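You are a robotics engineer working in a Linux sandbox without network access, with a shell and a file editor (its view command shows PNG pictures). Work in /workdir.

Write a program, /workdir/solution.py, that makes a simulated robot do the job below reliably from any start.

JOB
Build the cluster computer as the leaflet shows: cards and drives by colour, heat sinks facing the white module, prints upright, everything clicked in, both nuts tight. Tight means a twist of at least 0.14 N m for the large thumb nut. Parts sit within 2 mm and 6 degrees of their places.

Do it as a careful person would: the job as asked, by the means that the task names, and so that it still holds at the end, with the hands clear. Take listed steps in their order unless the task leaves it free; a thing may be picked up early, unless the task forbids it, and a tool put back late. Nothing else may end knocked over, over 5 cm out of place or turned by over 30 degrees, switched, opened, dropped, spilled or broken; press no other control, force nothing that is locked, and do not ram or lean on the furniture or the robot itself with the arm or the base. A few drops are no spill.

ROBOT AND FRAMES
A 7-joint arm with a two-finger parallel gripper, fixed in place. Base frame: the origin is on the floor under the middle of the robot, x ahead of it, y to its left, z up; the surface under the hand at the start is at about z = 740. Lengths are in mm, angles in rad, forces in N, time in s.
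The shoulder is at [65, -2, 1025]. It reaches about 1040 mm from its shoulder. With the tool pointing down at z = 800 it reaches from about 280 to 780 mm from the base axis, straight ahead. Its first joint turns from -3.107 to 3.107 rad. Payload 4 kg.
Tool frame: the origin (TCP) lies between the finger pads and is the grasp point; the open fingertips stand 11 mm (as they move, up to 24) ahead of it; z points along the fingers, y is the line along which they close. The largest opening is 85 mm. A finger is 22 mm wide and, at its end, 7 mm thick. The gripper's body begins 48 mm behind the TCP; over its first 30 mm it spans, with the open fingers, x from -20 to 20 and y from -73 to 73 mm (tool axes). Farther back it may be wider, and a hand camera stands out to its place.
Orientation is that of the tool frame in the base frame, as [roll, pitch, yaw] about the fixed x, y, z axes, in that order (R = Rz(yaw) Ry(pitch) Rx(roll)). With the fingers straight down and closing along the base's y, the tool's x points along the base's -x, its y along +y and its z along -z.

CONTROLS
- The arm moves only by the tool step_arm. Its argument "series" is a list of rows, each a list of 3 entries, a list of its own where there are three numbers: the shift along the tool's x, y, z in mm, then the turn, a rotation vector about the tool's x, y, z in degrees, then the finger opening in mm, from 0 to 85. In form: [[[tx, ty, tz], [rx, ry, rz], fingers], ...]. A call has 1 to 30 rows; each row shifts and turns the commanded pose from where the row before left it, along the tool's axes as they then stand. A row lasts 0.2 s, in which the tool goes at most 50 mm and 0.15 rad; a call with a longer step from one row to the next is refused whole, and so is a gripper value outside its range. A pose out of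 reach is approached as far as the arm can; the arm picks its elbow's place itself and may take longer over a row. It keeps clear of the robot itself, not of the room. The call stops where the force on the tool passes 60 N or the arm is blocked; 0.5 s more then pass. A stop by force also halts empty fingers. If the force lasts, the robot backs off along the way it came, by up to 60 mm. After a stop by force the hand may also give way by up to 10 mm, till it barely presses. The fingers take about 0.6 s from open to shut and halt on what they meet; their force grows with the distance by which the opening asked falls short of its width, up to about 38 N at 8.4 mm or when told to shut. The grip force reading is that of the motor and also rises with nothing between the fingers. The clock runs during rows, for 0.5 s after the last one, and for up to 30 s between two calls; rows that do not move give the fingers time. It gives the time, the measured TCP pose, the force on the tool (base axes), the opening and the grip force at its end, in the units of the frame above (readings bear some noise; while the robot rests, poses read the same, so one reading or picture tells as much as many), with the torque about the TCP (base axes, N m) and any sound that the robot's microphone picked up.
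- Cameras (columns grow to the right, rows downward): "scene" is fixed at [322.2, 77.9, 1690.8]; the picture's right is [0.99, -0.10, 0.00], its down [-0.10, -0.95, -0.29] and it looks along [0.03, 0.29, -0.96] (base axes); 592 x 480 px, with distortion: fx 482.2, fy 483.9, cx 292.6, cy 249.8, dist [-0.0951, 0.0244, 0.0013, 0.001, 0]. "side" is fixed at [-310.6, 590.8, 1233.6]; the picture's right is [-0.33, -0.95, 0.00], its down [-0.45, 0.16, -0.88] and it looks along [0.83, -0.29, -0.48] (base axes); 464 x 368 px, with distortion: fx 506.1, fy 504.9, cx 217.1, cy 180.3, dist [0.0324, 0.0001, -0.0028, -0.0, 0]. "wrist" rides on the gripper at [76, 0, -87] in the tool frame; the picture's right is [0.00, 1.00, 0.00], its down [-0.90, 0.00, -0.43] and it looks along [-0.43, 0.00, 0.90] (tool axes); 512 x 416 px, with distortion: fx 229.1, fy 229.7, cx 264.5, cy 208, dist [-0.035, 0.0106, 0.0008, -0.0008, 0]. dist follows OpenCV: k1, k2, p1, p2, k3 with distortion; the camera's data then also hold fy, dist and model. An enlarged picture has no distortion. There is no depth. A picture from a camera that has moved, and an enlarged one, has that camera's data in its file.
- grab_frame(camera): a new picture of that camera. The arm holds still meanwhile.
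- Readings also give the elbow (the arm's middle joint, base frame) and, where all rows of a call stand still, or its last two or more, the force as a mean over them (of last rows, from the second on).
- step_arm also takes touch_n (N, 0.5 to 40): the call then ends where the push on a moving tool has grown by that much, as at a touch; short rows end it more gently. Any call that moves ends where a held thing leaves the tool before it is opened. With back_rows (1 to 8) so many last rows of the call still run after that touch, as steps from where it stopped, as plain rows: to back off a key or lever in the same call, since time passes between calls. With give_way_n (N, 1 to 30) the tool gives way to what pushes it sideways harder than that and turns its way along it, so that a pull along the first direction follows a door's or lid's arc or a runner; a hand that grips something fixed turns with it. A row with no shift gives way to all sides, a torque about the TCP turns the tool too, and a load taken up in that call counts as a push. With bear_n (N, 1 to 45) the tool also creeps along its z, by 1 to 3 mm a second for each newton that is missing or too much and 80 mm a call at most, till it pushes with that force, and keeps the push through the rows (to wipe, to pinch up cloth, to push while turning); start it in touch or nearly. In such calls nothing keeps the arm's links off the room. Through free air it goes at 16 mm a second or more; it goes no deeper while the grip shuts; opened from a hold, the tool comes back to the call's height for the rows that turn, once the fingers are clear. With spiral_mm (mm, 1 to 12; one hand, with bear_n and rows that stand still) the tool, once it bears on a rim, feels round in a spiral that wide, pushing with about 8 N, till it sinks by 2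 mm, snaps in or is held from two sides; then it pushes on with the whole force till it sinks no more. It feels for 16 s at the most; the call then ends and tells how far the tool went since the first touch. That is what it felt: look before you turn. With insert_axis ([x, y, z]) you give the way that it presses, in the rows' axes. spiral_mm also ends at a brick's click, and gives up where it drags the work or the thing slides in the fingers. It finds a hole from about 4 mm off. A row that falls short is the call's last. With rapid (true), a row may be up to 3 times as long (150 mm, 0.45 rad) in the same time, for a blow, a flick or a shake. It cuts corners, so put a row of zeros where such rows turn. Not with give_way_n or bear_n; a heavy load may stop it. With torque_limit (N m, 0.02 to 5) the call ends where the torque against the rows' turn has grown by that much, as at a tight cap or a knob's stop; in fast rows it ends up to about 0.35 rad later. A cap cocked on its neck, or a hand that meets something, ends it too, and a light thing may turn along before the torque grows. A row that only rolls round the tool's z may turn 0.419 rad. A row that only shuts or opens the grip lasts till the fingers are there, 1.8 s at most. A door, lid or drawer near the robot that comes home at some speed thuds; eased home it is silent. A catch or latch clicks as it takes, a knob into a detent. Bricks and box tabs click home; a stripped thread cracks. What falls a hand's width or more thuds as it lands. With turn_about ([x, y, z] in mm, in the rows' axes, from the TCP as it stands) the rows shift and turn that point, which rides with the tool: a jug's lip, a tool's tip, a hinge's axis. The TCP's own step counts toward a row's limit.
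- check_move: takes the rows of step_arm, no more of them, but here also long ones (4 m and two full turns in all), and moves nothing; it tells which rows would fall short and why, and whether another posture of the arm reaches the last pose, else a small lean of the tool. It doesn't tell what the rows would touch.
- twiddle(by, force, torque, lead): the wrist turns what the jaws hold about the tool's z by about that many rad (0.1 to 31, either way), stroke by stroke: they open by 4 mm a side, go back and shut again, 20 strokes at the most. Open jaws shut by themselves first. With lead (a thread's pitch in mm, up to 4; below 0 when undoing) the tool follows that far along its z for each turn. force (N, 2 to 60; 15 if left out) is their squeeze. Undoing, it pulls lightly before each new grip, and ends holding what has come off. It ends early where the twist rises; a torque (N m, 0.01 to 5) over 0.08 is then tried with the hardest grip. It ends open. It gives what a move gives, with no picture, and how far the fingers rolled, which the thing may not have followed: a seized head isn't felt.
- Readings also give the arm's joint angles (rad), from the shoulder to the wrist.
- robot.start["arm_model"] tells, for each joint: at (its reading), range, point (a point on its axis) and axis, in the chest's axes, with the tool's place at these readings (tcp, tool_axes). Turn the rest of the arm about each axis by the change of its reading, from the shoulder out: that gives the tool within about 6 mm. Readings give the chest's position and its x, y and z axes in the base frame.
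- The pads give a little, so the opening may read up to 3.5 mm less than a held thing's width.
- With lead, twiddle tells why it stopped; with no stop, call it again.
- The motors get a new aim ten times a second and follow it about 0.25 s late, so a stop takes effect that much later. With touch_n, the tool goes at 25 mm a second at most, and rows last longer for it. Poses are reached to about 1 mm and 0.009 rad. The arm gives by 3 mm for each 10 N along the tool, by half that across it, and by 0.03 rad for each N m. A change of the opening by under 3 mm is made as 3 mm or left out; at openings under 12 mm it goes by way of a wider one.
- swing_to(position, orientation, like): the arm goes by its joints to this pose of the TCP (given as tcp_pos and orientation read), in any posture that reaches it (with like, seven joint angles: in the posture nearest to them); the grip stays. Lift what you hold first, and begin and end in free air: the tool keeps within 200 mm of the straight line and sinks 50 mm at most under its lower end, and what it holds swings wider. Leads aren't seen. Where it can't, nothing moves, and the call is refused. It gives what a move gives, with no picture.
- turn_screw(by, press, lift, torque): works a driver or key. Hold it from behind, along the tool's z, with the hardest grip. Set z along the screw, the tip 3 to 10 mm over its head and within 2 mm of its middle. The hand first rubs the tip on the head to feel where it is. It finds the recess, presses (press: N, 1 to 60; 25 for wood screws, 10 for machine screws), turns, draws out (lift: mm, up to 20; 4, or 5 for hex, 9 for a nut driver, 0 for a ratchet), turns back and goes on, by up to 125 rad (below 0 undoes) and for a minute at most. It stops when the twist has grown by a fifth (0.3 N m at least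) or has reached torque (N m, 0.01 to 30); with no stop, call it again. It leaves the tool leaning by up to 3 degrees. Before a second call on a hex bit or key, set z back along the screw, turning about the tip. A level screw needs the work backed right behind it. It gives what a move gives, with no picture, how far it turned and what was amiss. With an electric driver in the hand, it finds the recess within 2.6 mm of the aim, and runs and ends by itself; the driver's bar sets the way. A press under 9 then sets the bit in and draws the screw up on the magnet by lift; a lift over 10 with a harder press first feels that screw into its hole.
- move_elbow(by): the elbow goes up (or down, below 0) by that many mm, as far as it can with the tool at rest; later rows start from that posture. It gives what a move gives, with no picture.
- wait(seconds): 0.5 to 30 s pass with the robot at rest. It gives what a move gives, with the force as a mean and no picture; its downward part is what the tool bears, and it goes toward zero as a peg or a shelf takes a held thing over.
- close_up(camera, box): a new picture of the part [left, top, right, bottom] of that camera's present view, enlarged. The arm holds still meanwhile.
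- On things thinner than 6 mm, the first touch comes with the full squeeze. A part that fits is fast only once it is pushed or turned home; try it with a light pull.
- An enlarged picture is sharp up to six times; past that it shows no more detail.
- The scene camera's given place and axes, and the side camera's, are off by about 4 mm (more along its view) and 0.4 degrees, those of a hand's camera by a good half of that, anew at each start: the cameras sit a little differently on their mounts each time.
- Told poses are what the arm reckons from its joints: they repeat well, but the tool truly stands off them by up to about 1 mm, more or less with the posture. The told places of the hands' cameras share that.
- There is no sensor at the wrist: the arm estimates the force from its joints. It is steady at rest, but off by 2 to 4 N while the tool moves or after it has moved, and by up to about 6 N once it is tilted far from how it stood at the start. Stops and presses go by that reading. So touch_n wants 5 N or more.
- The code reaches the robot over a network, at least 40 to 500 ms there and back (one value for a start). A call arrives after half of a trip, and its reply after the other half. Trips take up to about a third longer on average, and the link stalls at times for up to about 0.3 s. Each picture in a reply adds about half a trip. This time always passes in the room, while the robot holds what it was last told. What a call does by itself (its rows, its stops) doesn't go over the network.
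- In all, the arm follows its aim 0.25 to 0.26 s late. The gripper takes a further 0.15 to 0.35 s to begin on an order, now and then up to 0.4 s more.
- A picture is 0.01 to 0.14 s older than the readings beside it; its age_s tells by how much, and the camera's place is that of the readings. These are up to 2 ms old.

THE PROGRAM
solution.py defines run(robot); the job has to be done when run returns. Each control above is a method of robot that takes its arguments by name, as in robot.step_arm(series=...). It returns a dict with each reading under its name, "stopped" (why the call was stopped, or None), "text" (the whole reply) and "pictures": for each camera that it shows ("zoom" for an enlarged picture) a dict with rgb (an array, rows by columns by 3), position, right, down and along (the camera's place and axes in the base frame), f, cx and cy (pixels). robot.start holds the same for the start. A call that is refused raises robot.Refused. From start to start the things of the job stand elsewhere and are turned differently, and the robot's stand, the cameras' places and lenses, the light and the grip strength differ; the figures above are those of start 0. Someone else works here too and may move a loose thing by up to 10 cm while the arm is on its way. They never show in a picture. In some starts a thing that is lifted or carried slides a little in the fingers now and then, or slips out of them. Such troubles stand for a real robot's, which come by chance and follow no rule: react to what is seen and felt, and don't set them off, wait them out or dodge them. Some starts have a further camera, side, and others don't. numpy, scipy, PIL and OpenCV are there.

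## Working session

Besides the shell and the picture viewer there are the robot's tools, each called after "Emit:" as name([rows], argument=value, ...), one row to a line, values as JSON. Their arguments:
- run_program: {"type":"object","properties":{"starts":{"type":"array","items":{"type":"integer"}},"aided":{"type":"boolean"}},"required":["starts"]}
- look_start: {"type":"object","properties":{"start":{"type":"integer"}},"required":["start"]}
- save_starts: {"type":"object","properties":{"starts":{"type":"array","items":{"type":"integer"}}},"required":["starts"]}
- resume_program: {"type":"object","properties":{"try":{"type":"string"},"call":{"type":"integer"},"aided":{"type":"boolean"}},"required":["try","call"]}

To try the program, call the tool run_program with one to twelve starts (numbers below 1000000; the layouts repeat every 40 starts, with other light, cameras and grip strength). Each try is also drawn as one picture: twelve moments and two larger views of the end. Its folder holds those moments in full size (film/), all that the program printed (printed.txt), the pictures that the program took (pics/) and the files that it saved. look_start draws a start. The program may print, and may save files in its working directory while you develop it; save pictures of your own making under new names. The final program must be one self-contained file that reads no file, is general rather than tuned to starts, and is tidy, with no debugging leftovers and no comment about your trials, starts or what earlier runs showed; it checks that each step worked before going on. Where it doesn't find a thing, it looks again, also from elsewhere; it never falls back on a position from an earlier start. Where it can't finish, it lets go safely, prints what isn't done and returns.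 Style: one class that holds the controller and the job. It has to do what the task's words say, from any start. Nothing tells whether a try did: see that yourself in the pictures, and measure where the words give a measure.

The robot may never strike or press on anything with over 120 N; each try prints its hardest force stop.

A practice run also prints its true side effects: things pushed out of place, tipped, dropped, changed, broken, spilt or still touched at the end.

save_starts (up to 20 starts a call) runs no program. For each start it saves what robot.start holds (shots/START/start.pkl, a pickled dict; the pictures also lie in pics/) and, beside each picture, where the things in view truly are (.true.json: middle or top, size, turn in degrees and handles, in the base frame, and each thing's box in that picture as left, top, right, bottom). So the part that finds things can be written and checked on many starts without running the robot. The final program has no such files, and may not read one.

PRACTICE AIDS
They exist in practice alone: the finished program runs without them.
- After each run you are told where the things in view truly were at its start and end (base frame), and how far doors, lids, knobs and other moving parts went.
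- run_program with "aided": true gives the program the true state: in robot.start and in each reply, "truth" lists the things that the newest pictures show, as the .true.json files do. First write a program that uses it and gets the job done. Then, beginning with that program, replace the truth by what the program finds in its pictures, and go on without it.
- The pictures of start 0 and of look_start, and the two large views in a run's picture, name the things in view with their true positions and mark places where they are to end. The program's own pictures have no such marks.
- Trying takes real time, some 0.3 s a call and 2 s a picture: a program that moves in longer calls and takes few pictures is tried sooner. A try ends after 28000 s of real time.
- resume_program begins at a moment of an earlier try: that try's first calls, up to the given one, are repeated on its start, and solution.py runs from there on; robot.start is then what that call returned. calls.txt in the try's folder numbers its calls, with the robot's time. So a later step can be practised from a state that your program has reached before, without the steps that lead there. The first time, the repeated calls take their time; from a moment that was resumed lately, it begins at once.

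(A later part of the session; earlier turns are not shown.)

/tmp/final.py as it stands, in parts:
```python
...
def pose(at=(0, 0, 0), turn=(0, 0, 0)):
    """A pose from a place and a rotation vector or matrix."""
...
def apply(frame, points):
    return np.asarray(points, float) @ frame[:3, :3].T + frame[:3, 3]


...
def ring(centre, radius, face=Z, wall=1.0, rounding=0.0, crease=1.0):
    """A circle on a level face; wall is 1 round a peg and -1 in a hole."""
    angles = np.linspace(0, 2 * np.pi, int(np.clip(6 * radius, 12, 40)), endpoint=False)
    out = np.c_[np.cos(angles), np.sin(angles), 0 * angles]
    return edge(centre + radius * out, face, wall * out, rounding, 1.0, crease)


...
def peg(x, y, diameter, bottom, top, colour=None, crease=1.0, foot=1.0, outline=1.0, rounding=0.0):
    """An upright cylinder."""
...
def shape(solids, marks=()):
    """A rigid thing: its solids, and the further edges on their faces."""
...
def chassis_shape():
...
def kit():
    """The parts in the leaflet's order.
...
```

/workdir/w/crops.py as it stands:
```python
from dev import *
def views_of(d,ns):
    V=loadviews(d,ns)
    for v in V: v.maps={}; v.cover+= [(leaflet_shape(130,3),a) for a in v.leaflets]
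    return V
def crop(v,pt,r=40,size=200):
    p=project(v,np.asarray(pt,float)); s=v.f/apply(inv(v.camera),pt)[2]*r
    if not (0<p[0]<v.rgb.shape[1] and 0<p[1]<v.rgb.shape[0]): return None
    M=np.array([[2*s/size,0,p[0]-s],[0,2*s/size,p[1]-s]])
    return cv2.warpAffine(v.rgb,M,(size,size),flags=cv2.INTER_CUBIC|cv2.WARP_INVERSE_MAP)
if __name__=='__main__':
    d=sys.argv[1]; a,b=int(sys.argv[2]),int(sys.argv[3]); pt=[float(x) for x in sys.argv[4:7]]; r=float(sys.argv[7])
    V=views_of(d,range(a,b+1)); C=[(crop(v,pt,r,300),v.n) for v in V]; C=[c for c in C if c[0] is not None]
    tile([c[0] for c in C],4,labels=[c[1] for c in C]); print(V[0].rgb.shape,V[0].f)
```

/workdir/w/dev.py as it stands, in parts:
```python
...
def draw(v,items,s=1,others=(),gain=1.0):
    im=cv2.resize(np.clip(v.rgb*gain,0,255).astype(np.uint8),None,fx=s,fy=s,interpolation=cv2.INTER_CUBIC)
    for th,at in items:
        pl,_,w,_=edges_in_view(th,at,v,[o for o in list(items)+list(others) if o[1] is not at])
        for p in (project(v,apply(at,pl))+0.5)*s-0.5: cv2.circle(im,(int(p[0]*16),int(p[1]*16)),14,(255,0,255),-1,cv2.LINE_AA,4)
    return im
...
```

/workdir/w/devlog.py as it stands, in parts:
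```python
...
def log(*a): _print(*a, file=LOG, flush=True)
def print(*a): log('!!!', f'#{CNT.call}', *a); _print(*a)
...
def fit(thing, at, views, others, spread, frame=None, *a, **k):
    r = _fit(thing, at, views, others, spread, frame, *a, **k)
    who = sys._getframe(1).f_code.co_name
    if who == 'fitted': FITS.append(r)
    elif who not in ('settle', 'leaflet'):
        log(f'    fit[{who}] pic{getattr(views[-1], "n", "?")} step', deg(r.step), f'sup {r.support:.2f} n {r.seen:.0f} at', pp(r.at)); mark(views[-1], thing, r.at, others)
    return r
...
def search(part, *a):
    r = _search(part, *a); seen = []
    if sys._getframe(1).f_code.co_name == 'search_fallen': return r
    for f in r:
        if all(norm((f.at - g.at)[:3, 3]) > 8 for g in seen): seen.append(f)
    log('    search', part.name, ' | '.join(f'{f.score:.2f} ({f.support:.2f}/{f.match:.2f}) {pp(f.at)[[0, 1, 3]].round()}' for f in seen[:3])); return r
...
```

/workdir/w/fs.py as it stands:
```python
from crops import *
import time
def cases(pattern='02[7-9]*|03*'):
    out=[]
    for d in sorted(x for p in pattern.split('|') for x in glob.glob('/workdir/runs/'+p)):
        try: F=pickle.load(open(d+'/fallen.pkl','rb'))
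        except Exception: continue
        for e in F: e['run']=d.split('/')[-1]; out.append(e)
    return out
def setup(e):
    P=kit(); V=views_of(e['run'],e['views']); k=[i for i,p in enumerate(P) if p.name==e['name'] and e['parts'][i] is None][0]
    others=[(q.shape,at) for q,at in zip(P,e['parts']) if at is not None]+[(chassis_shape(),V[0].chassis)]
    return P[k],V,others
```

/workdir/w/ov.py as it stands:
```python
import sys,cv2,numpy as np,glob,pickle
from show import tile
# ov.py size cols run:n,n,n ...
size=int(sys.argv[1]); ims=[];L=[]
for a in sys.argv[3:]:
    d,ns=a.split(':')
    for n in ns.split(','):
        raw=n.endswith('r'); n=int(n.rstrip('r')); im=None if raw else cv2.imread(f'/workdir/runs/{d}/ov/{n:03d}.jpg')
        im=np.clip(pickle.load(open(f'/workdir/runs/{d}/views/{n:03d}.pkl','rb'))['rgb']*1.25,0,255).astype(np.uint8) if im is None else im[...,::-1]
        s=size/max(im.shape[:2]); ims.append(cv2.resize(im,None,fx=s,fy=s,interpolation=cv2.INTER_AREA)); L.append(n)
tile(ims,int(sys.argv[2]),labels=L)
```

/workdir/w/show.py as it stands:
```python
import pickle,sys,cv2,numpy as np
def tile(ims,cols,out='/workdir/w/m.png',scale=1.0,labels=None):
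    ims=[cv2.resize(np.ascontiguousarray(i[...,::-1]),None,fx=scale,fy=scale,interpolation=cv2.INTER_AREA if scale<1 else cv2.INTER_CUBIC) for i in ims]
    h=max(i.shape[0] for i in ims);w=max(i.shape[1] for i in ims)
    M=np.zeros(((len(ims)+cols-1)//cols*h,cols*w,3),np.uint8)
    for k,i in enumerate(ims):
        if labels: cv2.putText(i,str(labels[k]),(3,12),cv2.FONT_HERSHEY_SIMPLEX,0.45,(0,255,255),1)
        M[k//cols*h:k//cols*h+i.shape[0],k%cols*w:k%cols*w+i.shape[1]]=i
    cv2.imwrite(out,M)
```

View /workdir/w/m.png

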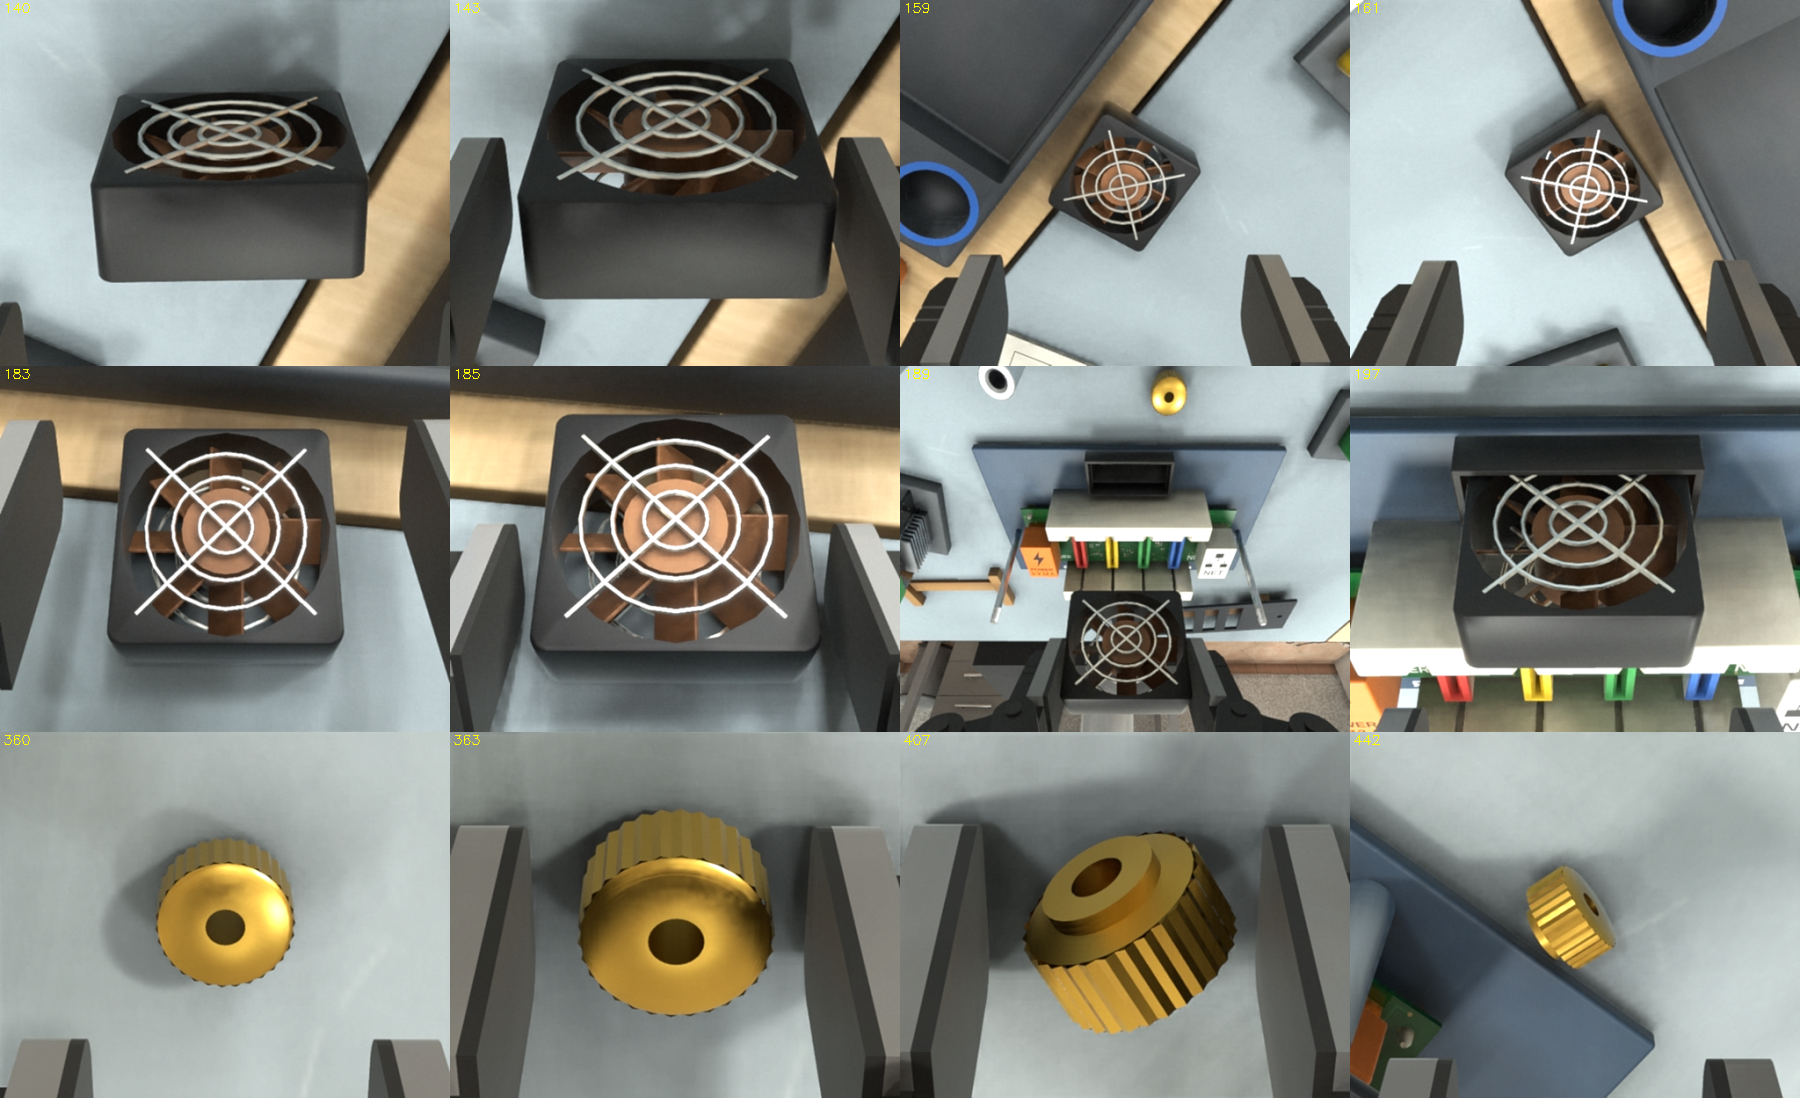

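```bash
cd /workdir && cp -r src w/src_v8 && cd w && cat ed.py && cat > tn.py <<'E'
from fs import *
def build(c=5.75,h=2.0,top=11.9,r=10.0,rd=0.8,b=2.87):
    return shape([peg(0,0,2*r,h,top,'gold',rounding=rd),peg(0,0,2*c,0,h,None)],[ring(np.array([0,0,top]),b,Z,-1),ring(0*Z,b,-Z,-1)])
sets=[('030_start429',[379,381,383,405,407],(672,51,750)),('030_start429',[438,440,442,480,482,484],(507,135,750)),('030_start1026',[373,375,377],(260,481,760))]
ims=[]
for run,ns,c in sets:
    V=views_of(run,ns); th=build(); others=[(q.shape,at) for q,(n,at,d) in zip(kit(),V[0].parts) if at is not None and q.kind!='nut']+[(chassis_shape(),V[0].chassis)]
    R=[]
    for yaw in np.arange(16)*np.pi/8:
        at=pose(c,yaw*Z)@pose(turn=-np.pi/2*Y)@pose(-th.middle)
        R.append(fit(th,at,V,others,(3,3,3,.15,.15,.2),pose(c),(3,1.5,.6,.3)))
    print(np.array([r.support for r in R])); b=max(R,key=lambda r:r.support); print(apply(b.at,th.middle),b.at[:3,2],b.support)
    for k,vals in dict(c=(5,5.5,6,6.5),h=(1.4,1.7,2,2.3,2.6,3),top=(11,11.5,11.9,12.3),rd=(0,.4,.8,1.2),b=(2.5,2.7,2.87)).items():
        print(k,[(x,round(fit(build(**{k:x}),b.at,V,others,(1,1,1,.05,.05,.05),pose(c),(.6,.3)).support,3)) for x in vals])
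    for v in V[:4] if len(V)!=5 else V[1:]:
        v2=SimpleNamespace(**vars(v)); v2.rgb=draw(v,[(th,b.at)],1,others); ims.append(crop(v2,c,18,400))
tile([i for i in ims if i is not None],4)
E
OMP_NUM_THREADS=1 python tn.py
```

```text
A,B,C,D=['/workdir/src/'+x for x in ('a_geom.py','b_parts.py','c_find.py','d_job.py')]
def sub(f, old, new):
    s=open(f).read(); assert s.count(old)==1, (s.count(old), old[:70]); open(f,'w').write(s.replace(old,new))
def between(f, a, b, new):
    s=open(f).read(); i=s.index(a); j=s.index(b,i+1); open(f,'w').write(s[:i]+new+s[j:])
[0.57 0.56 0.59 0.55 0.54 0.55 0.81 0.8  0.52 0.59 0.59 0.54 0.53 0.55 0.68 0.69]
[670.99  51.3  750.47] [ 0.82 -0.57 -0.02] 0.805755159243086
c [(5, np.float64(0.73)), (5.5, np.float64(0.782)), (6, np.float64(0.815)), (6.5, np.float64(0.804))]
h [(1.4, np.float64(0.734)), (1.7, np.float64(0.778)), (2, np.float64(0.805)), (2.3, np.float64(0.812)), (2.6, np.float64(0.808)), (3, np.float64(0.78))]
top [(11, np.float64(0.774)), (11.5, np.float64(0.81)), (11.9, np.float64(0.805)), (12.3, np.float64(0.778))]
rd [(0, np.float64(0.755)), (0.4, np.float64(0.784)), (0.8, np.float64(0.805)), (1.2, np.float64(0.814))]
b [(2.5, np.float64(0.805)), (2.7, np.float64(0.807)), (2.87, np.float64(0.805))]
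[0.61 0.59 0.56 0.58 0.58 0.54 0.63 0.6  0.62 0.58 0.57 0.77 0.77 0.56 0.6  0.62]
[506.23 136.47 750.86] [ 0.23  0.97 -0.02] 0.7723035145729773
c [(5, np.float64(0.741)), (5.5, np.float64(0.766)), (6, np.float64(0.776)), (6.5, np.float64(0.757))]
h [(1.4, np.float64(0.719)), (1.7, np.float64(0.735)), (2, np.float64(0.771)), (2.3, np.float64(0.794)), (2.6, np.float64(0.8)), (3, np.float64(0.79))]
top [(11, np.float64(0.762)), (11.5, np.float64(0.781)), (11.9, np.float64(0.771)), (12.3, np.float64(0.734))]
rd [(0, np.float64(0.715)), (0.4, np.float64(0.744)), (0.8, np.float64(0.771)), (1.2, np.float64(0.776))]
b [(2.5, np.float64(0.768)), (2.7, np.float64(0.77)), (2.87, np.float64(0.771))]
[0.56 0.54 0.8  0.79 0.55 0.6  0.66 0.6  0.58 0.59 0.68 0.68 0.55 0.56 0.68 0.63]
[261.49 482.45 759.5 ] [-0.62 -0.79 -0.03] 0.799768235654799
c [(5, np.float64(0.742)), (5.5, np.float64(0.778)), (6, np.float64(0.804)), (6.5, np.float64(0.782))]
h [(1.4, np.float64(0.719)), (1.7, np.float64(0.769)), (2, np.float64(0.795)), (2.3, np.float64(0.806)), (2.6, np.float64(0.8)), (3, np.float64(0.767))]
top [(11, np.float64(0.783)), (11.5, np.float64(0.8)), (11.9, np.float64(0.795)), (12.3, np.float64(0.769))]
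rd [(0, np.float64(0.74)), (0.4, np.float64(0.776)), (0.8, np.float64(0.795)), (1.2, np.float64(0.809))]
b [(2.5, np.float64(0.794)), (2.7, np.float64(0.795)), (2.87, np.float64(0.795))]
```

View /workdir/w/m.png

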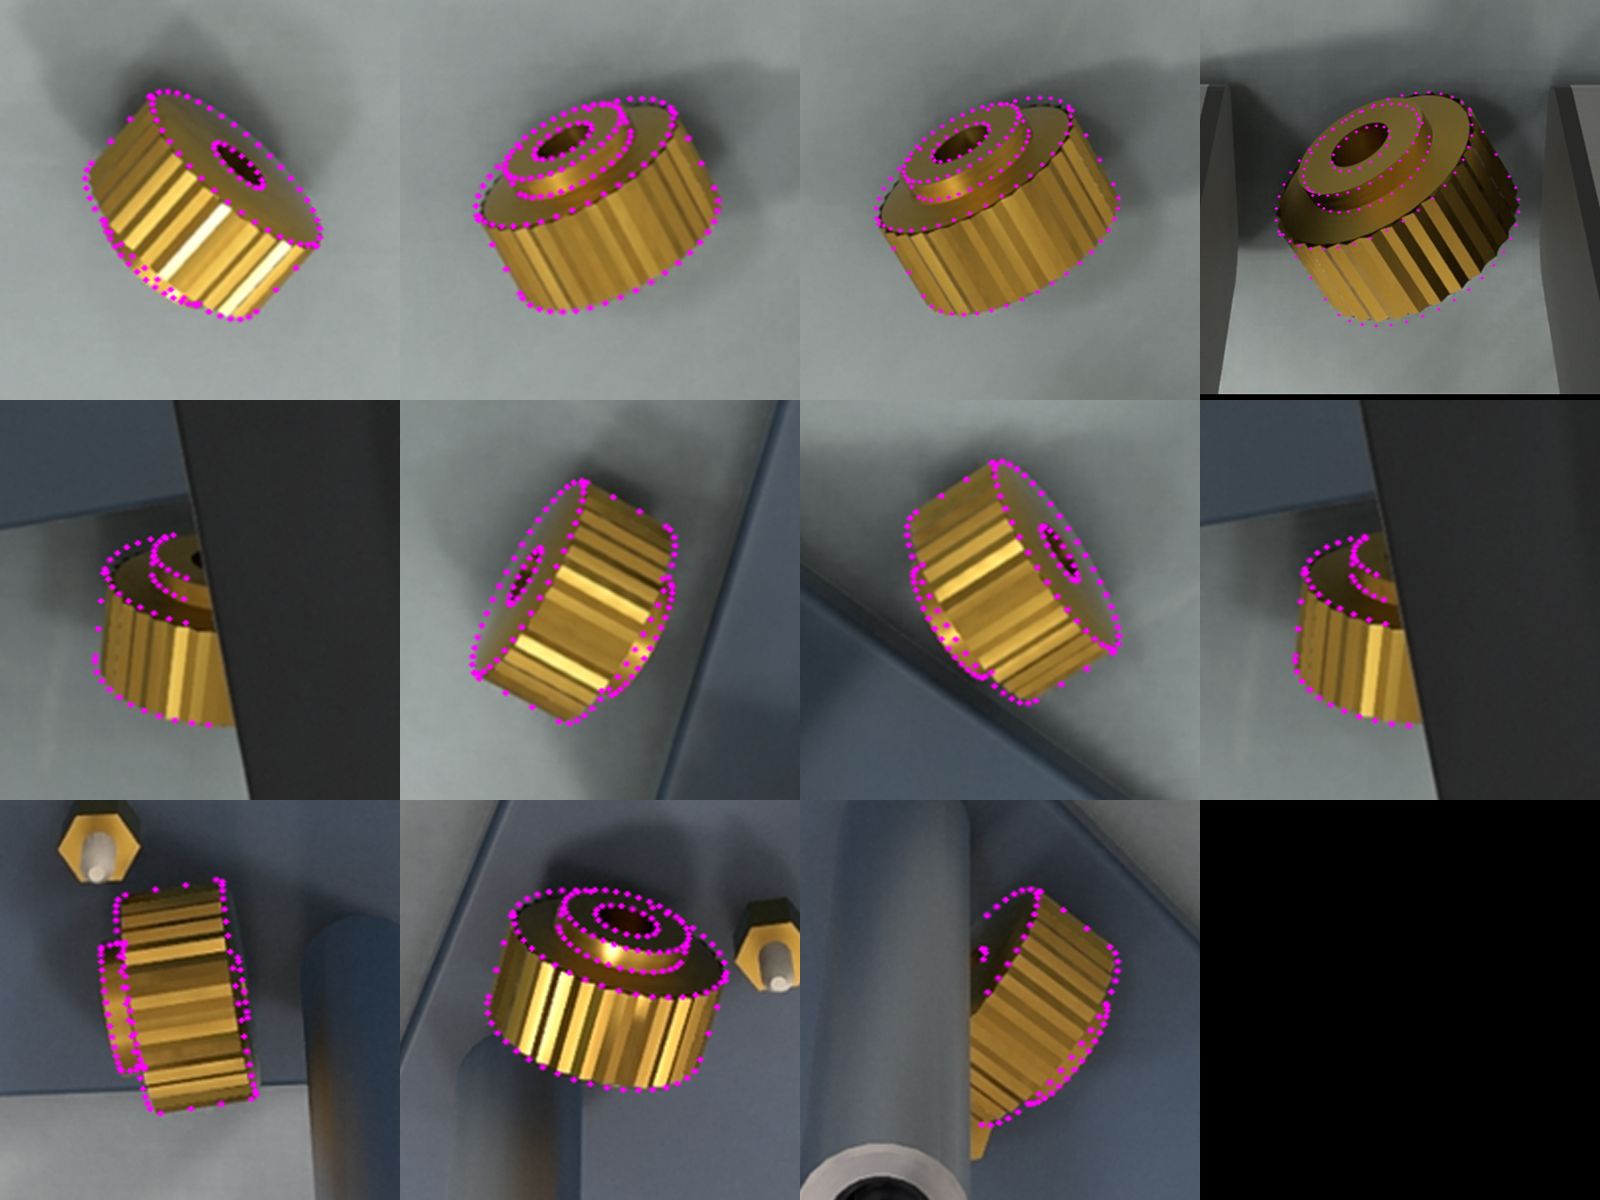

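```bash
cd /workdir/w && python - <<'E'
from crops import *
ims=[];L=[]
for ns,pt in (([201,203,205],(605,244,746)),([238,240,242,256,258,260],(620,-153,794)),([274,276,278],(652,-17,794))):
    for v in views_of('030_start1030',ns): ims.append(crop(v,pt,62,450)); L.append(v.n)
tile(ims,4,labels=L)
E
```

```text
(no output)
```

View /workdir/w/m.png

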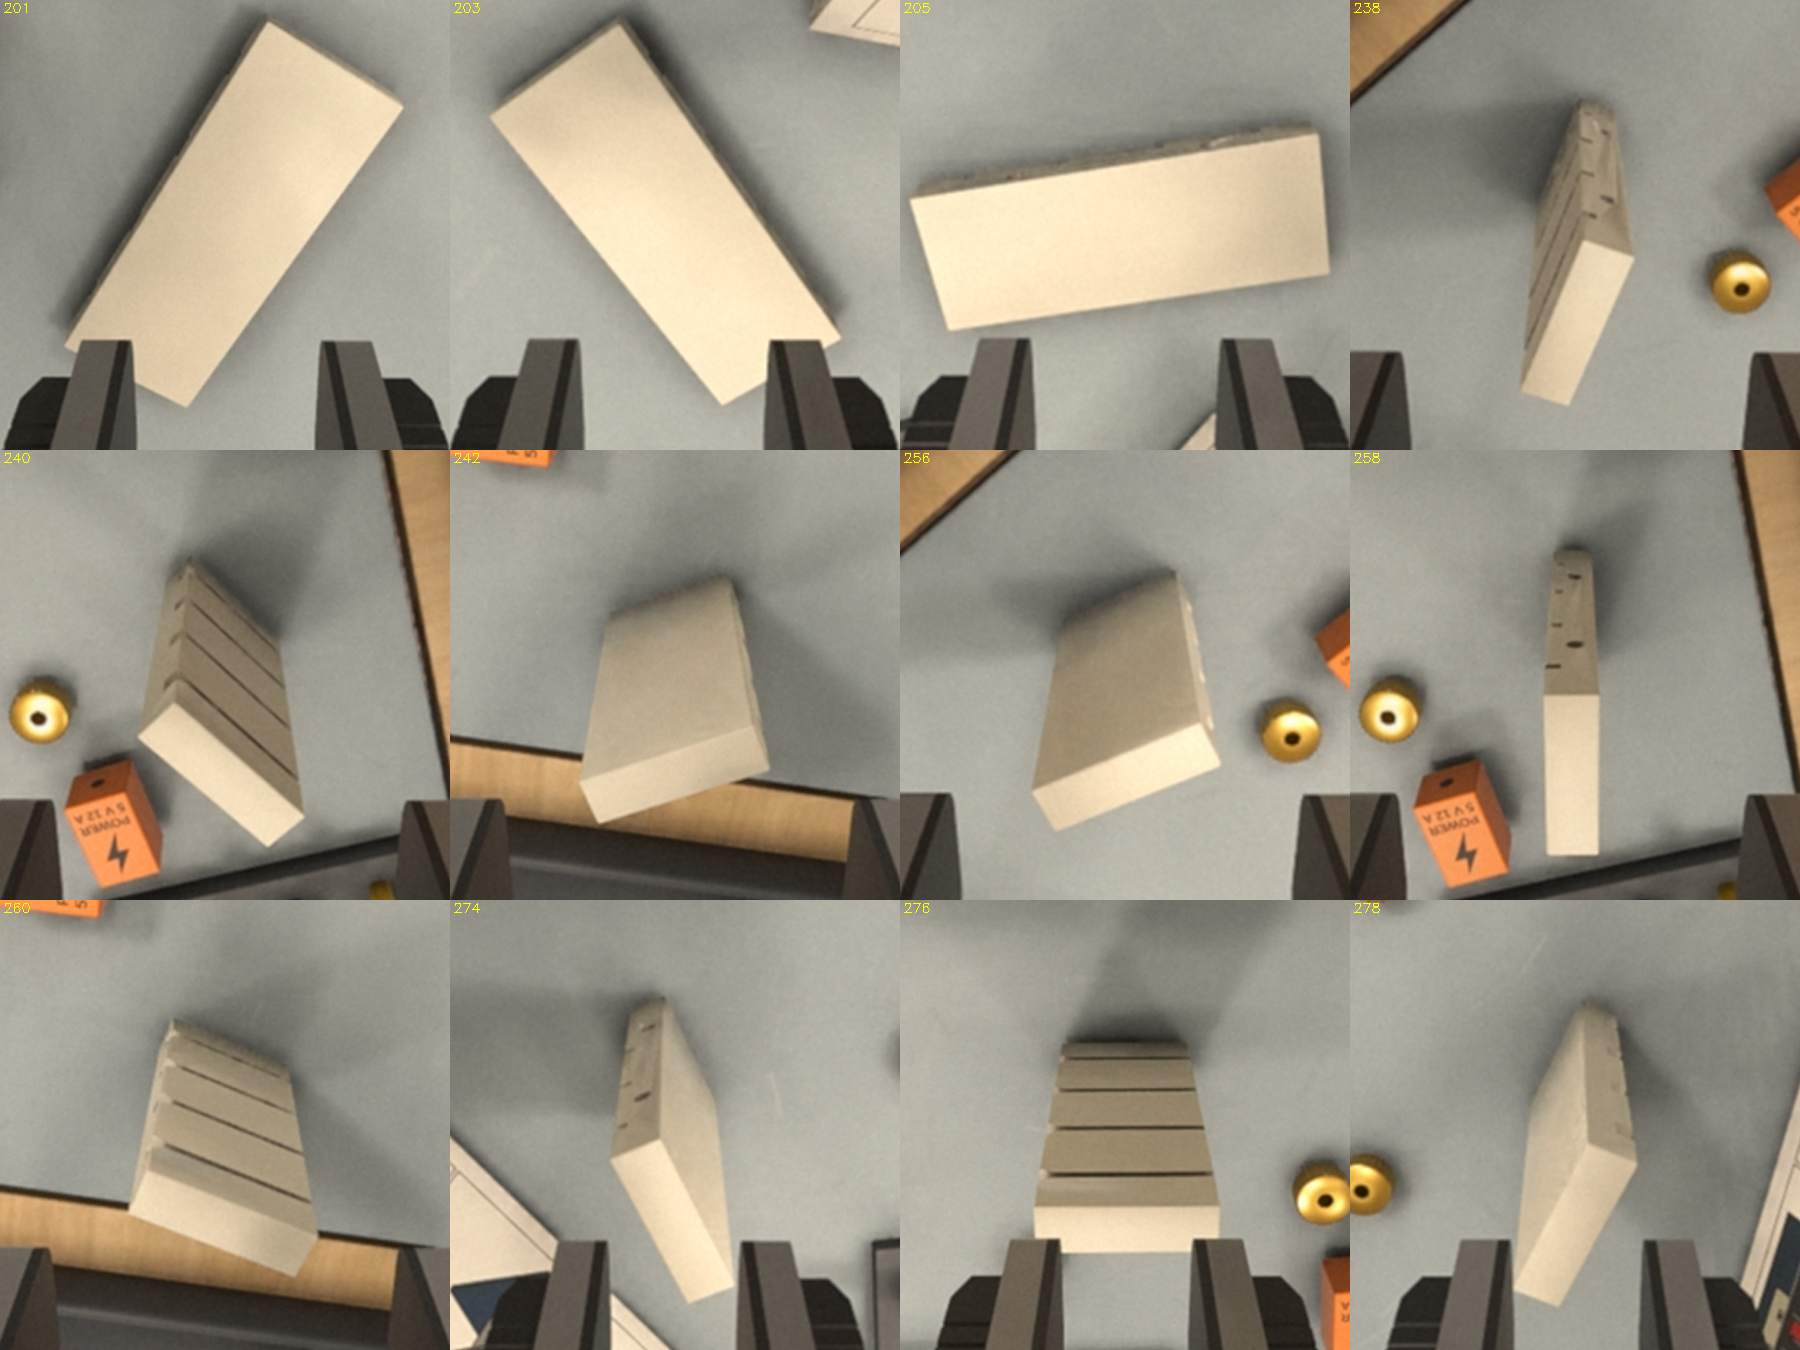

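```bash
cd /workdir && awk '/===== 3 guide/{on=1} /===== 4 guide/{on=0} on{print}' runs/030_start1009/log.txt | sed -E 's/ +/ /g; s/; the commanded pose is now the measured one//' | cut -c1-190 | head -75
```

```text
===== 3 guide
 plan 12 [-18. 0. 48.2] cost 3.05 gap 30.0 [ 1.28 720.98 787.95 -0.07 -0.28 1.31] 2.0s along [ 0. -0. -1.] 
 #50 move [306.2 751.7 840.7 148.5 16.5] miss [-0.65 -0.25 1.21 0.19 -0.31 -0.26] F [0.2, -2.0, 0.8] gap 29.9 t=120.6 
 confirm pic51 step [-0.78 -0.54 0.24 0.03 -0.01 0.26] sup 0.76 match 0.97 n 136 at [302.4 778.4 740.6 148.7 0.5]
 #52 move [311. 757.9 817. 148.7 16.5] miss [ 0.67 1.61 -2.02 -0.07 0.27 0.18] F [0.7, -1.1, 1.3] gap 29.9 t=122.0 
 #53 move [315.4 765.2 788.2 148.6 16.5] miss [-0.13 -2.58 2.82 0.23 -0.07 0.04] {'touch_n': 8.0} F [0.9, -0.5, 0.3] gap 29.9 t=124.0 
 confirm pic54 step [ 0.19 0.09 0.29 0.04 -0.01 -0.02] sup 0.75 match 0.83 n 135 at [302.2 778.4 740.9 148.7 0.4]
 #55 move [315.2 765.2 788.5 148.6 16.3] miss [ 0.41 0.2 -0.37 -0.01 -0.01 -0.06] {'touch_n': 8.0} F [0.4, -0.7, -0.1] gap 29.9 t=125.5 
 #56 move [314.9 765.5 788.9 148.7 16.3] miss [-0.53 0.06 0.12 -0. -0.03 0.11] F [0.5, -0.3, 0.4] gap 12.0 t=126.8 
 #57 move [315.4 765.2 803.8 148.6 16.3] miss [-0.16 -0.05 -0.33 0. -0. 0. ] F [0.0, 0.2, -0.8] gap 12.0 t=127.9 
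 #58 move [375.6 527.6 908.6 136.3 0.2] miss [ 0.72 -0.65 0.73 -0.38 -0.22 0.21] F [-0.2, -0.6, -0.1] gap 12.0 t=130.8 
 feel pic59 sup 0.47 wide 0.52 n 45 in hand [ 0.69 0.52 -0.25 0.04 0.29 0.17] 
 fit[sight] pic59 step [-0.54 -0.15 -0.23 -0.04 0.01 -0.06] sup 0.66 n 517 at [338.5 513.5 739.8 -43.8 0. ]
 sight miss [ 0.78 0.76 109.95 -0.36 0.25 0.04]
 #60 move [376.2 527.8 882.6 136.1 0.3] miss [-0.19 0.84 -0.84 0.1 0. -0.02] F [0.7, -1.0, -0.7] gap 12.0 t=132.4 
 #61 says stopped in row 2: touch
 #61 move [376.3 527.9 813.7 136.1 0.3] miss [ -0.11 0.45 -57.39 0. -0. -0.11] {'touch_n': 8.0} F [-0.2, 0.2, 1.3] gap 12.0 t=134.2 STOP
 #62 move [376.9 528. 879.1 136.2 0.3] miss [ 0.79 -0.63 0.1 0. 0. -0. ] F [-0.1, -0.2, -1.2] gap 12.0 t=135.1 
 feel pic63 sup 0.44 wide 0.50 n 40 in hand [ 0.47 -0.18 -0.16 -0.02 0.42 -0.27] 
 fit[sight] pic63 step [-0.27 -0.27 -0.27 -0.05 -0.01 -0.03] sup 0.63 n 521 at [338.6 513.6 739.8 -43.8 0. ]
 sight miss [ 0.14 -0.52 81.6 0.22 0.15 -0.35]
 #64 says stopped in row 4: touch
 #64 move [376.2 527.9 854.2 136.2 0.3] miss [ -0.13 0.08 -16.19 -0.06 0.01 -0.04] {'touch_n': 8.0} F [-1.1, -0.1, 0.7] gap 12.4 t=137.5 STOP
 feel pic65 sup 0.42 wide 0.50 n 69 in hand [ 0.96 0.51 -9.54 0.39 -1.79 -0.16] SLID
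 fit[sight] pic65 step [-0.11 -0.27 -0.24 -0.05 -0.01 -0.05] sup 0.63 n 509 at [338.7 513.8 739.8 -43.8 0. ]
 sight miss [ 1.74 -0.28 64.2 -0.19 -2.08 -0.2 ]
 #66 says the tool went since the first touch: [0.5, 1.2, -8.9]
 #66 move [376.5 528. 870.5 136.2 0.3] miss [ 0.25 1.6 9.37 -0.17 -0.3 -1.36] {'bear_n': 10, 'spiral_mm': 3.0} F [1.8, -3.9, 7.4] gap 12.4 t=155.5 STOP
 feel pic67 sup 0.47 wide 0.49 n 64 in hand [ 1.03 0.69 -9.31 0.43 -2.23 -0.32] 
 fit[sight] pic67 step [ 0.12 -0.01 -0.37 -0.06 -0.04 -0.02] sup 0.63 n 497 at [338.5 513.8 739.7 -43.8 0.1]
 sight miss [ 2.04 -1.52 55.05 -0.3 -2.22 0.96]
!!! #67 guide: it would not go into its seat
== saved c67 at call 67 t=155.5 real 366 cpu 43 joints [0.834, 0.937, -0.454, 1.063, 0.386, 1.22, 1.145]
 #68 move [377.3 529.4 883.9 137.5 0.1] miss [ 3.72 -1.03 4.35 0.04 0.27 -0.61] F [0.2, -0.7, -1.3] gap 12.4 t=157.3 
 #69 move [376.2 528.5 917.6 136.5 2.3] miss [-0.66 -0.4 -0.4 -0.16 -0.17 0.34] F [-0.5, 0.7, -1.2] gap 12.4 t=158.7 
 feel pic70 sup 0.47 wide 0.50 n 63 in hand [ 0.33 0.66 -9.09 0.19 -2.17 0.06] 
 fit[sight] pic70 step [-0.03 0.04 -0.23 -0.04 -0.02 0.01] sup 0.66 n 537 at [338.5 513.7 739.8 -43.8 0. ]
 sight miss [ 0.01 0.5 111.46 0.2 0.16 0.05]
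 #71 move [376.6 527.9 893. 136.2 2.2] miss [ 0.56 0.15 1.13 0.06 -0.08 -0.03] F [-0.2, -1.1, -0.5] gap 12.4 t=160.5 
 #72 says stopped in row 4: touch
 #72 move [376.6 528. 822.5 136.2 2.2] miss [ -3.31 -0.03 -36.08 0. -0.34 0. ] {'touch_n': 8.0} F [1.9, -3.2, 1.2] gap 12.4 t=163.2 STOP
 #73 move [378.1 526.8 866.7 136.2 2.6] miss [ 1.9 0.36 0.01 -0.11 0.46 -0. ] F [-1.4, -0.6, 0.4] gap 12.4 t=164.1 
 feel pic74 sup 0.41 wide 0.54 n 52 in hand [ -1.44 0.51 -19.01 -0.87 10.11 0.21] SLID
 fit[sight] pic74 step [-0.02 -0.12 -0.21 -0.04 -0.03 -0.01] sup 0.63 n 529 at [338.6 513.8 739.8 -43.8 0. ]
 sight miss [-12.86 0.95 47.47 1.04 12.28 0.21]
 #75 says stopped in row 2: touch
 #75 move [377.9 526.6 832.4 136.1 10.2] miss [ -0.47 0.91 -25.67 0.68 -7.68 0.09] {'touch_n': 8.0} F [0.1, -0.4, -0.2] gap 12.4 t=166.5 STOP
 #76 move [381.8 523.5 865.6 135.9 2.5] miss [ 0.59 0.11 1.13 -0. -0.06 -0. ] F [1.1, -1.2, -0.4] gap 12.4 t=167.4 
 feel pic77 sup 0.47 wide 0.55 n 51 in hand [ -6.18 0.11 -19.81 -2.16 19.45 0.52] SLID
 fit[sight] pic77 step [-0.06 0.1 -0.31 -0.05 -0.03 0.04] sup 0.64 n 510 at [338.6 513.6 739.7 -43.7 0.1]
 sight miss [-20.2 1.83 43.47 2.04 17.06 0.19]
 #78 says stopped in row 2: touch
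 #78 move [381. 522.9 833.2 136.1 19.6] miss [ 2.75 1.47 -23.34 1.71 -10.61 0.24] {'touch_n': 8.0} F [-0.3, -0.7, -0.1] gap 12.4 t=169.8 STOP
 #79 move [385.1 519.7 864.1 135.6 8.9] miss [ 0.17 0.33 0.74 -0.11 -0.17 -0.06] F [0.6, -0.7, -0.6] gap 12.4 t=170.7 
 feel pic80 sup 0.45 wide 0.58 n 56 in hand [ -9.29 -0.16 -16.8 -2.74 27.32 0.48] SLID
 fit[sight] pic80 step [ 0.21 -0.03 -0.18 -0.04 -0. 0.05] sup 0.65 n 490 at [338.5 513.8 739.9 -43.7 0. ]
 sight miss [-24.35 1.97 43.67 2.4 18.65 -0.08]
 #81 says stopped in row 2: touch
 #81 move [382.9 520.8 830.3 136.5 27.5] miss [ 4.77 1.37 -25.91 1.99 -13.6 0.64] {'touch_n': 8.0} F [1.1, -0.5, -1.8] gap 12.0 t=172.9 STOP
 #82 move [388.5 515.6 863.5 135.4 13.8] miss [ 1.24 0.36 -0.93 -0.09 0.06 -0.11] F [0.5, -1.3, -2.1] gap 12.0 t=173.9 
 feel pic83 sup 0.50 wide 0.62 n 63 in hand [-19.91 -1.31 -19.18 -2.74 38.43 0.2 ] SLID
 fit[sight] pic83 step [ 0.41 0.19 -0.2 -0.05 -0.03 0.01] sup 0.65 n 489 at [338.1 513.9 739.8 -43.7 0.1]
 sight miss [-27.58 1.44 38.15 2.38 24.65 -0.45]
 #84 says stopped in row 5: touch
 #84 move [387.6 516.4 839.4 135.5 13.8] miss [ -0.38 0.51 -10. 0.05 -0.28 0. ] {'touch_n': 8.0} F [3.5, -2.3, -0.1] gap 12.0 t=176.4 STOP
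 feel pic85 sup 0.62 wide 0.75 n 73 in hand [-21.36 -1.44 -14.44 -3.39 39.68 0.52] SLID
 fit[sight] pic85 step [ 0.1 0.08 -0.2 -0.05 -0.01 0.03] sup 0.65 n 504 at [338.2 513.8 739.8 -43.7 0. ]
 sight miss [-28.76 1.65 26.26 3.05 26.16 -0.08]
 #86 says the tool went since the first touch: [7.5, -8.3, -12.8] | stopped in row 5: it sank and bears again, or is held from two sides
 #86 move [389.8 515. 849.1 135.5 13.5] miss [-14.9 0.25 11.07 -0.28 2.2 -0.86] {'bear_n': 10, 'spiral_mm': 3.0} F [1.5, -0.9, -0.3] gap 12.0 t=181.2 STOP
 feel pic87 sup 0.53 wide 0.77 n 74 in hand [-18.64 -1.2 -13.24 -2.7 33.01 0.46] SLID
 fit[sight] pic87 step [-0.1 0.18 -0.25 -0.05 -0.01 0.01] sup 0.65 n 539 at [338.2 513.7 739.8 -43.7 0. ]
 sight miss [-31.61 0.49 15.86 1.77 17.34 0.5 ]
!!! #87 guide: it would not go into its seat
== saved c87 at call 87 t=181.2 real 416 cpu 45 joints [0.564, 0.967, -0.599, 1.211, 0.251, 1.018, 1.328]
```

```bash
cd /workdir/w && python ov.py 450 4 030_start1009:51,54,59,63,65,67,74,85; grep -n "=====" ../runs/030_start1009/log.txt | head; awk '/===== 3 guide/{on=1} /===== 4 guide/{on=0} on{print}' ../runs/030_start1009/log.txt | sed -E 's/ +/ /g' | cut -c1-160 | tail -22
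```

```text
34:===== 0 backplane
68:===== 3 guide
167:===== 4 guide
199:===== 6 blue card
240:===== 7 green card
320:===== 8 yellow card
408:===== 9 red card
 feel pic90 sup 0.76 wide 0.76 n 74 in hand [-18.71 -1.1 -13.23 -2.7 33. 0.39] 
 fit[sight] pic90 step [ 0.25 -0.06 -0.04 -0. 0.03 0.05] sup 0.69 n 528 at [338.1 513.9 740. -43.7 0. ]
 sight miss [ -1.03 1.12 110.65 0.28 0.03 -0.42]
 #91 move [388.7 513.9 896.5 136.8 33.1] miss [ 0.92 1.16 -0.05 -0.27 0.22 -0.15] F [1.1, -0.7, -1.0] gap 12.0 t=186.7 
 #92 move [388.7 513.5 826.7 137. 33.3] miss [-0.82 -0.38 -0.3 0.11 -0.06 -0. ] {'touch_n': 8.0} F [1.8, -1.8, -1.0] gap 12.0 t=190.3 
 feel pic93 sup 0.78 wide 0.78 n 76 in hand [-18.52 -1.11 -13.16 -2.63 32.92 0.4 ] 
 fit[sight] pic93 step [-0.15 0.07 -0.24 -0.04 0.02 0. ] sup 0.69 n 477 at [338.2 513.7 739.8 -43.7 0. ]
 sight miss [-0.95 0.78 15.53 -0.18 -0.22 0.1 ]
 #94 move [388.8 513.4 826.4 137. 33.2] miss [ 0.65 -0.26 -0.28 -0.08 0.01 -0. ] {'touch_n': 8.0} F [1.9, -1.9, -2.0] gap 12.0 t=191.9 
 feel pic95 sup 0.77 wide 0.78 n 75 in hand [-18.57 -1.11 -13.2 -2.66 32.92 0.39] 
 fit[sight] pic95 step [ 0.21 -0.03 -0.24 -0.04 0.02 0.01] sup 0.69 n 478 at [338.1 513.9 739.8 -43.7 0. ]
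 sight miss [ 0.37 0.26 16.68 -0.19 -0.22 0.1 ]
 #96 says stopped in row 5: touch
 #96 move [388.2 513.7 802.2 137. 33.2] miss [ 4.48 0.54 -7.4 -0.11 0.06 0.02] {'touch_n': 8.0} F [2.5, -1.3, -0.3] gap 12.0 t=194.4 STOP
 feel pic97 sup 0.78 wide 0.78 n 76 in hand [-18.61 -1.1 -13.26 -2.72 33.26 0.41] 
 fit[sight] pic97 step [ 0. -0.21 -0.16 -0.03 -0.01 0.01] sup 0.68 n 465 at [338.3 514. 739.9 -43.7 0. ]
 sight miss [-0.03 0.53 0.24 -0.1 0.03 0.09]
 #98 move [388.5 513.5 811. 137. 33.4] miss [ 0.02 0.02 0.14 -0.13 -0.06 -0.03] F [2.9, -0.5, -0.7] gap 17.9 t=196.5 
 #99 move [386.9 512.1 855.9 137. 33.3] miss [-0.38 0.21 -0.06 0.06 -0.06 -0. ] F [1.8, -1.3, -1.7] gap 17.9 t=197.8 
 fit[height_in_seat] pic100 step [ 0.03 0.17 -0.1 -0.26 0.15 -0.12] sup 0.79 n 87 at [362.7 539.5 749.4 136.3 0.4]
 height in seat -0.0 clicked False
== saved 4 at call 100 t=197.8 real 444 cpu 47 joints [0.354, 1.025, -0.771, 1.278, 0.075, 0.941, 1.529]
```

View /workdir/w/m.png

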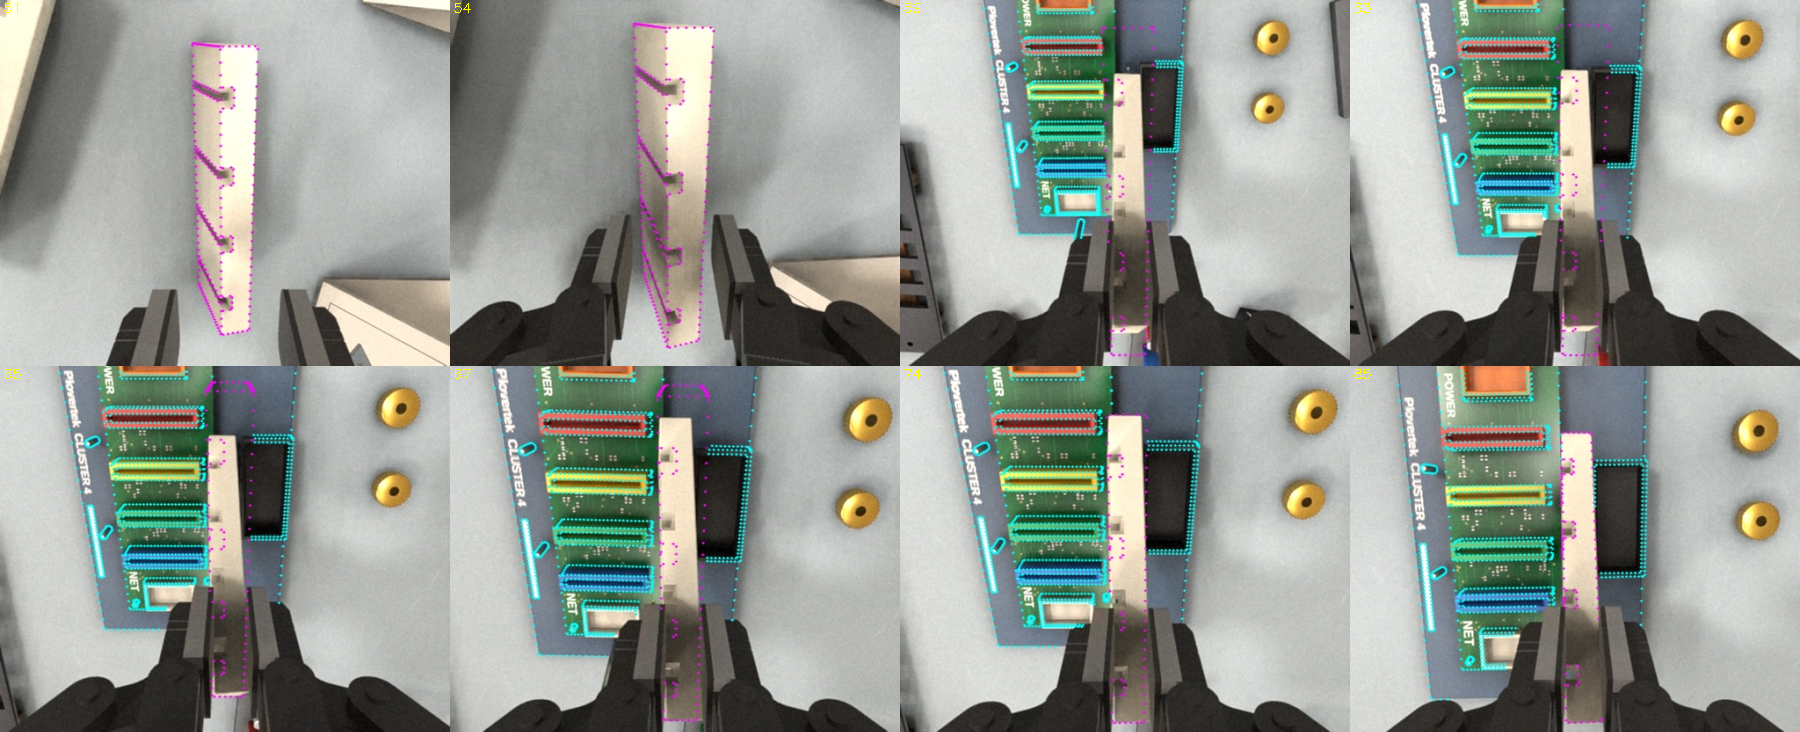

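```bash
cd /workdir && python - <<'E'
import glob,re,collections,numpy as np
S=collections.defaultdict(list)
for f in sorted(glob.glob('runs/029*/log.txt')+glob.glob('runs/030*/log.txt')+glob.glob('runs/025*/log.txt')):
    cur=None
    for l in open(f):
        if l.startswith('====='): cur=l.split()[-1]
        m=re.search(r'feel pic(\d+) sup ([\d.]+) wide ([\d.]+)',l)
        if m: S[cur].append((max(float(m[2]),float(m[3])),f.split('/')[1],int(m[1]),'SLID' in l))
for k,v in S.items():
    a=np.array([x[0] for x in v]); print(k,len(a),np.percentile(a,[0,2,5,10,50,90]).round(2),'slid',sum(x[3] for x in v),[(x[1][4:].replace('start',''),x[2],x[0]) for x in sorted(v)[:7]])
E
```

```text
backplane 124 [0.6  0.61 0.61 0.62 0.65 0.68] slid 3 [('291', 45, 0.6), ('294', 45, 0.6), ('291', 38, 0.61), ('291', 43, 0.61), ('301', 49, 0.61), ('412', 45, 0.61), ('426', 38, 0.61)]
module 335 [0.72 0.74 0.76 0.77 0.79 0.8 ] slid 4 [('301', 73, 0.72), ('284', 99, 0.73), ('294', 71, 0.73), ('299', 69, 0.73), ('427', 65, 0.73), ('408', 56, 0.74), ('416', 65, 0.74)]
guide 310 [0.49 0.54 0.57 0.68 0.79 0.81] slid 15 [('1009', 67, 0.49), ('1009', 63, 0.5), ('1009', 65, 0.5), ('1009', 70, 0.5), ('1009', 59, 0.52), ('1030', 391, 0.53), ('1009', 74, 0.54)]
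fan 101 [0.72 0.73 0.75 0.76 0.78 0.81] slid 1 [('268', 154, 0.72), ('400', 150, 0.73), ('402', 137, 0.73), ('301', 149, 0.74), ('402', 139, 0.74), ('291', 157, 0.75), ('402', 134, 0.75)]
card 780 [0.62 0.64 0.65 0.66 0.72 0.75] slid 12 [('1020', 141, 0.62), ('1020', 160, 0.62), ('268', 193, 0.63), ('268', 216, 0.63), ('268', 241, 0.63), ('291', 169, 0.63), ('1002', 493, 0.63)]
pillar 193 [0.68 0.72 0.73 0.74 0.77 0.79] slid 1 [('405', 349, 0.68), ('1030', 449, 0.68), ('1026', 203, 0.7), ('405', 278, 0.72), ('405', 328, 0.72), ('405', 370, 0.72), ('427', 272, 0.72)]
plate 60 [0.61 0.65 0.7  0.71 0.76 0.79] slid 2 [('429', 345, 0.61), ('429', 335, 0.64), ('291', 310, 0.68), ('426', 310, 0.7), ('429', 333, 0.7), ('429', 348, 0.7), ('268', 301, 0.71)]
nut 116 [0.62 0.62 0.68 0.78 0.8  0.81] slid 2 [('429', 411, 0.62), ('429', 418, 0.62), ('429', 420, 0.62), ('429', 416, 0.63), ('429', 414, 0.64), ('273', 357, 0.67), ('273', 354, 0.68)]
drive 222 [0.6  0.64 0.68 0.69 0.71 0.74] slid 0 [('301', 424, 0.6), ('291', 366, 0.62), ('279', 397, 0.64), ('281', 365, 0.64), ('294', 413, 0.64), ('1020', 443, 0.64), ('281', 408, 0.65)]
```

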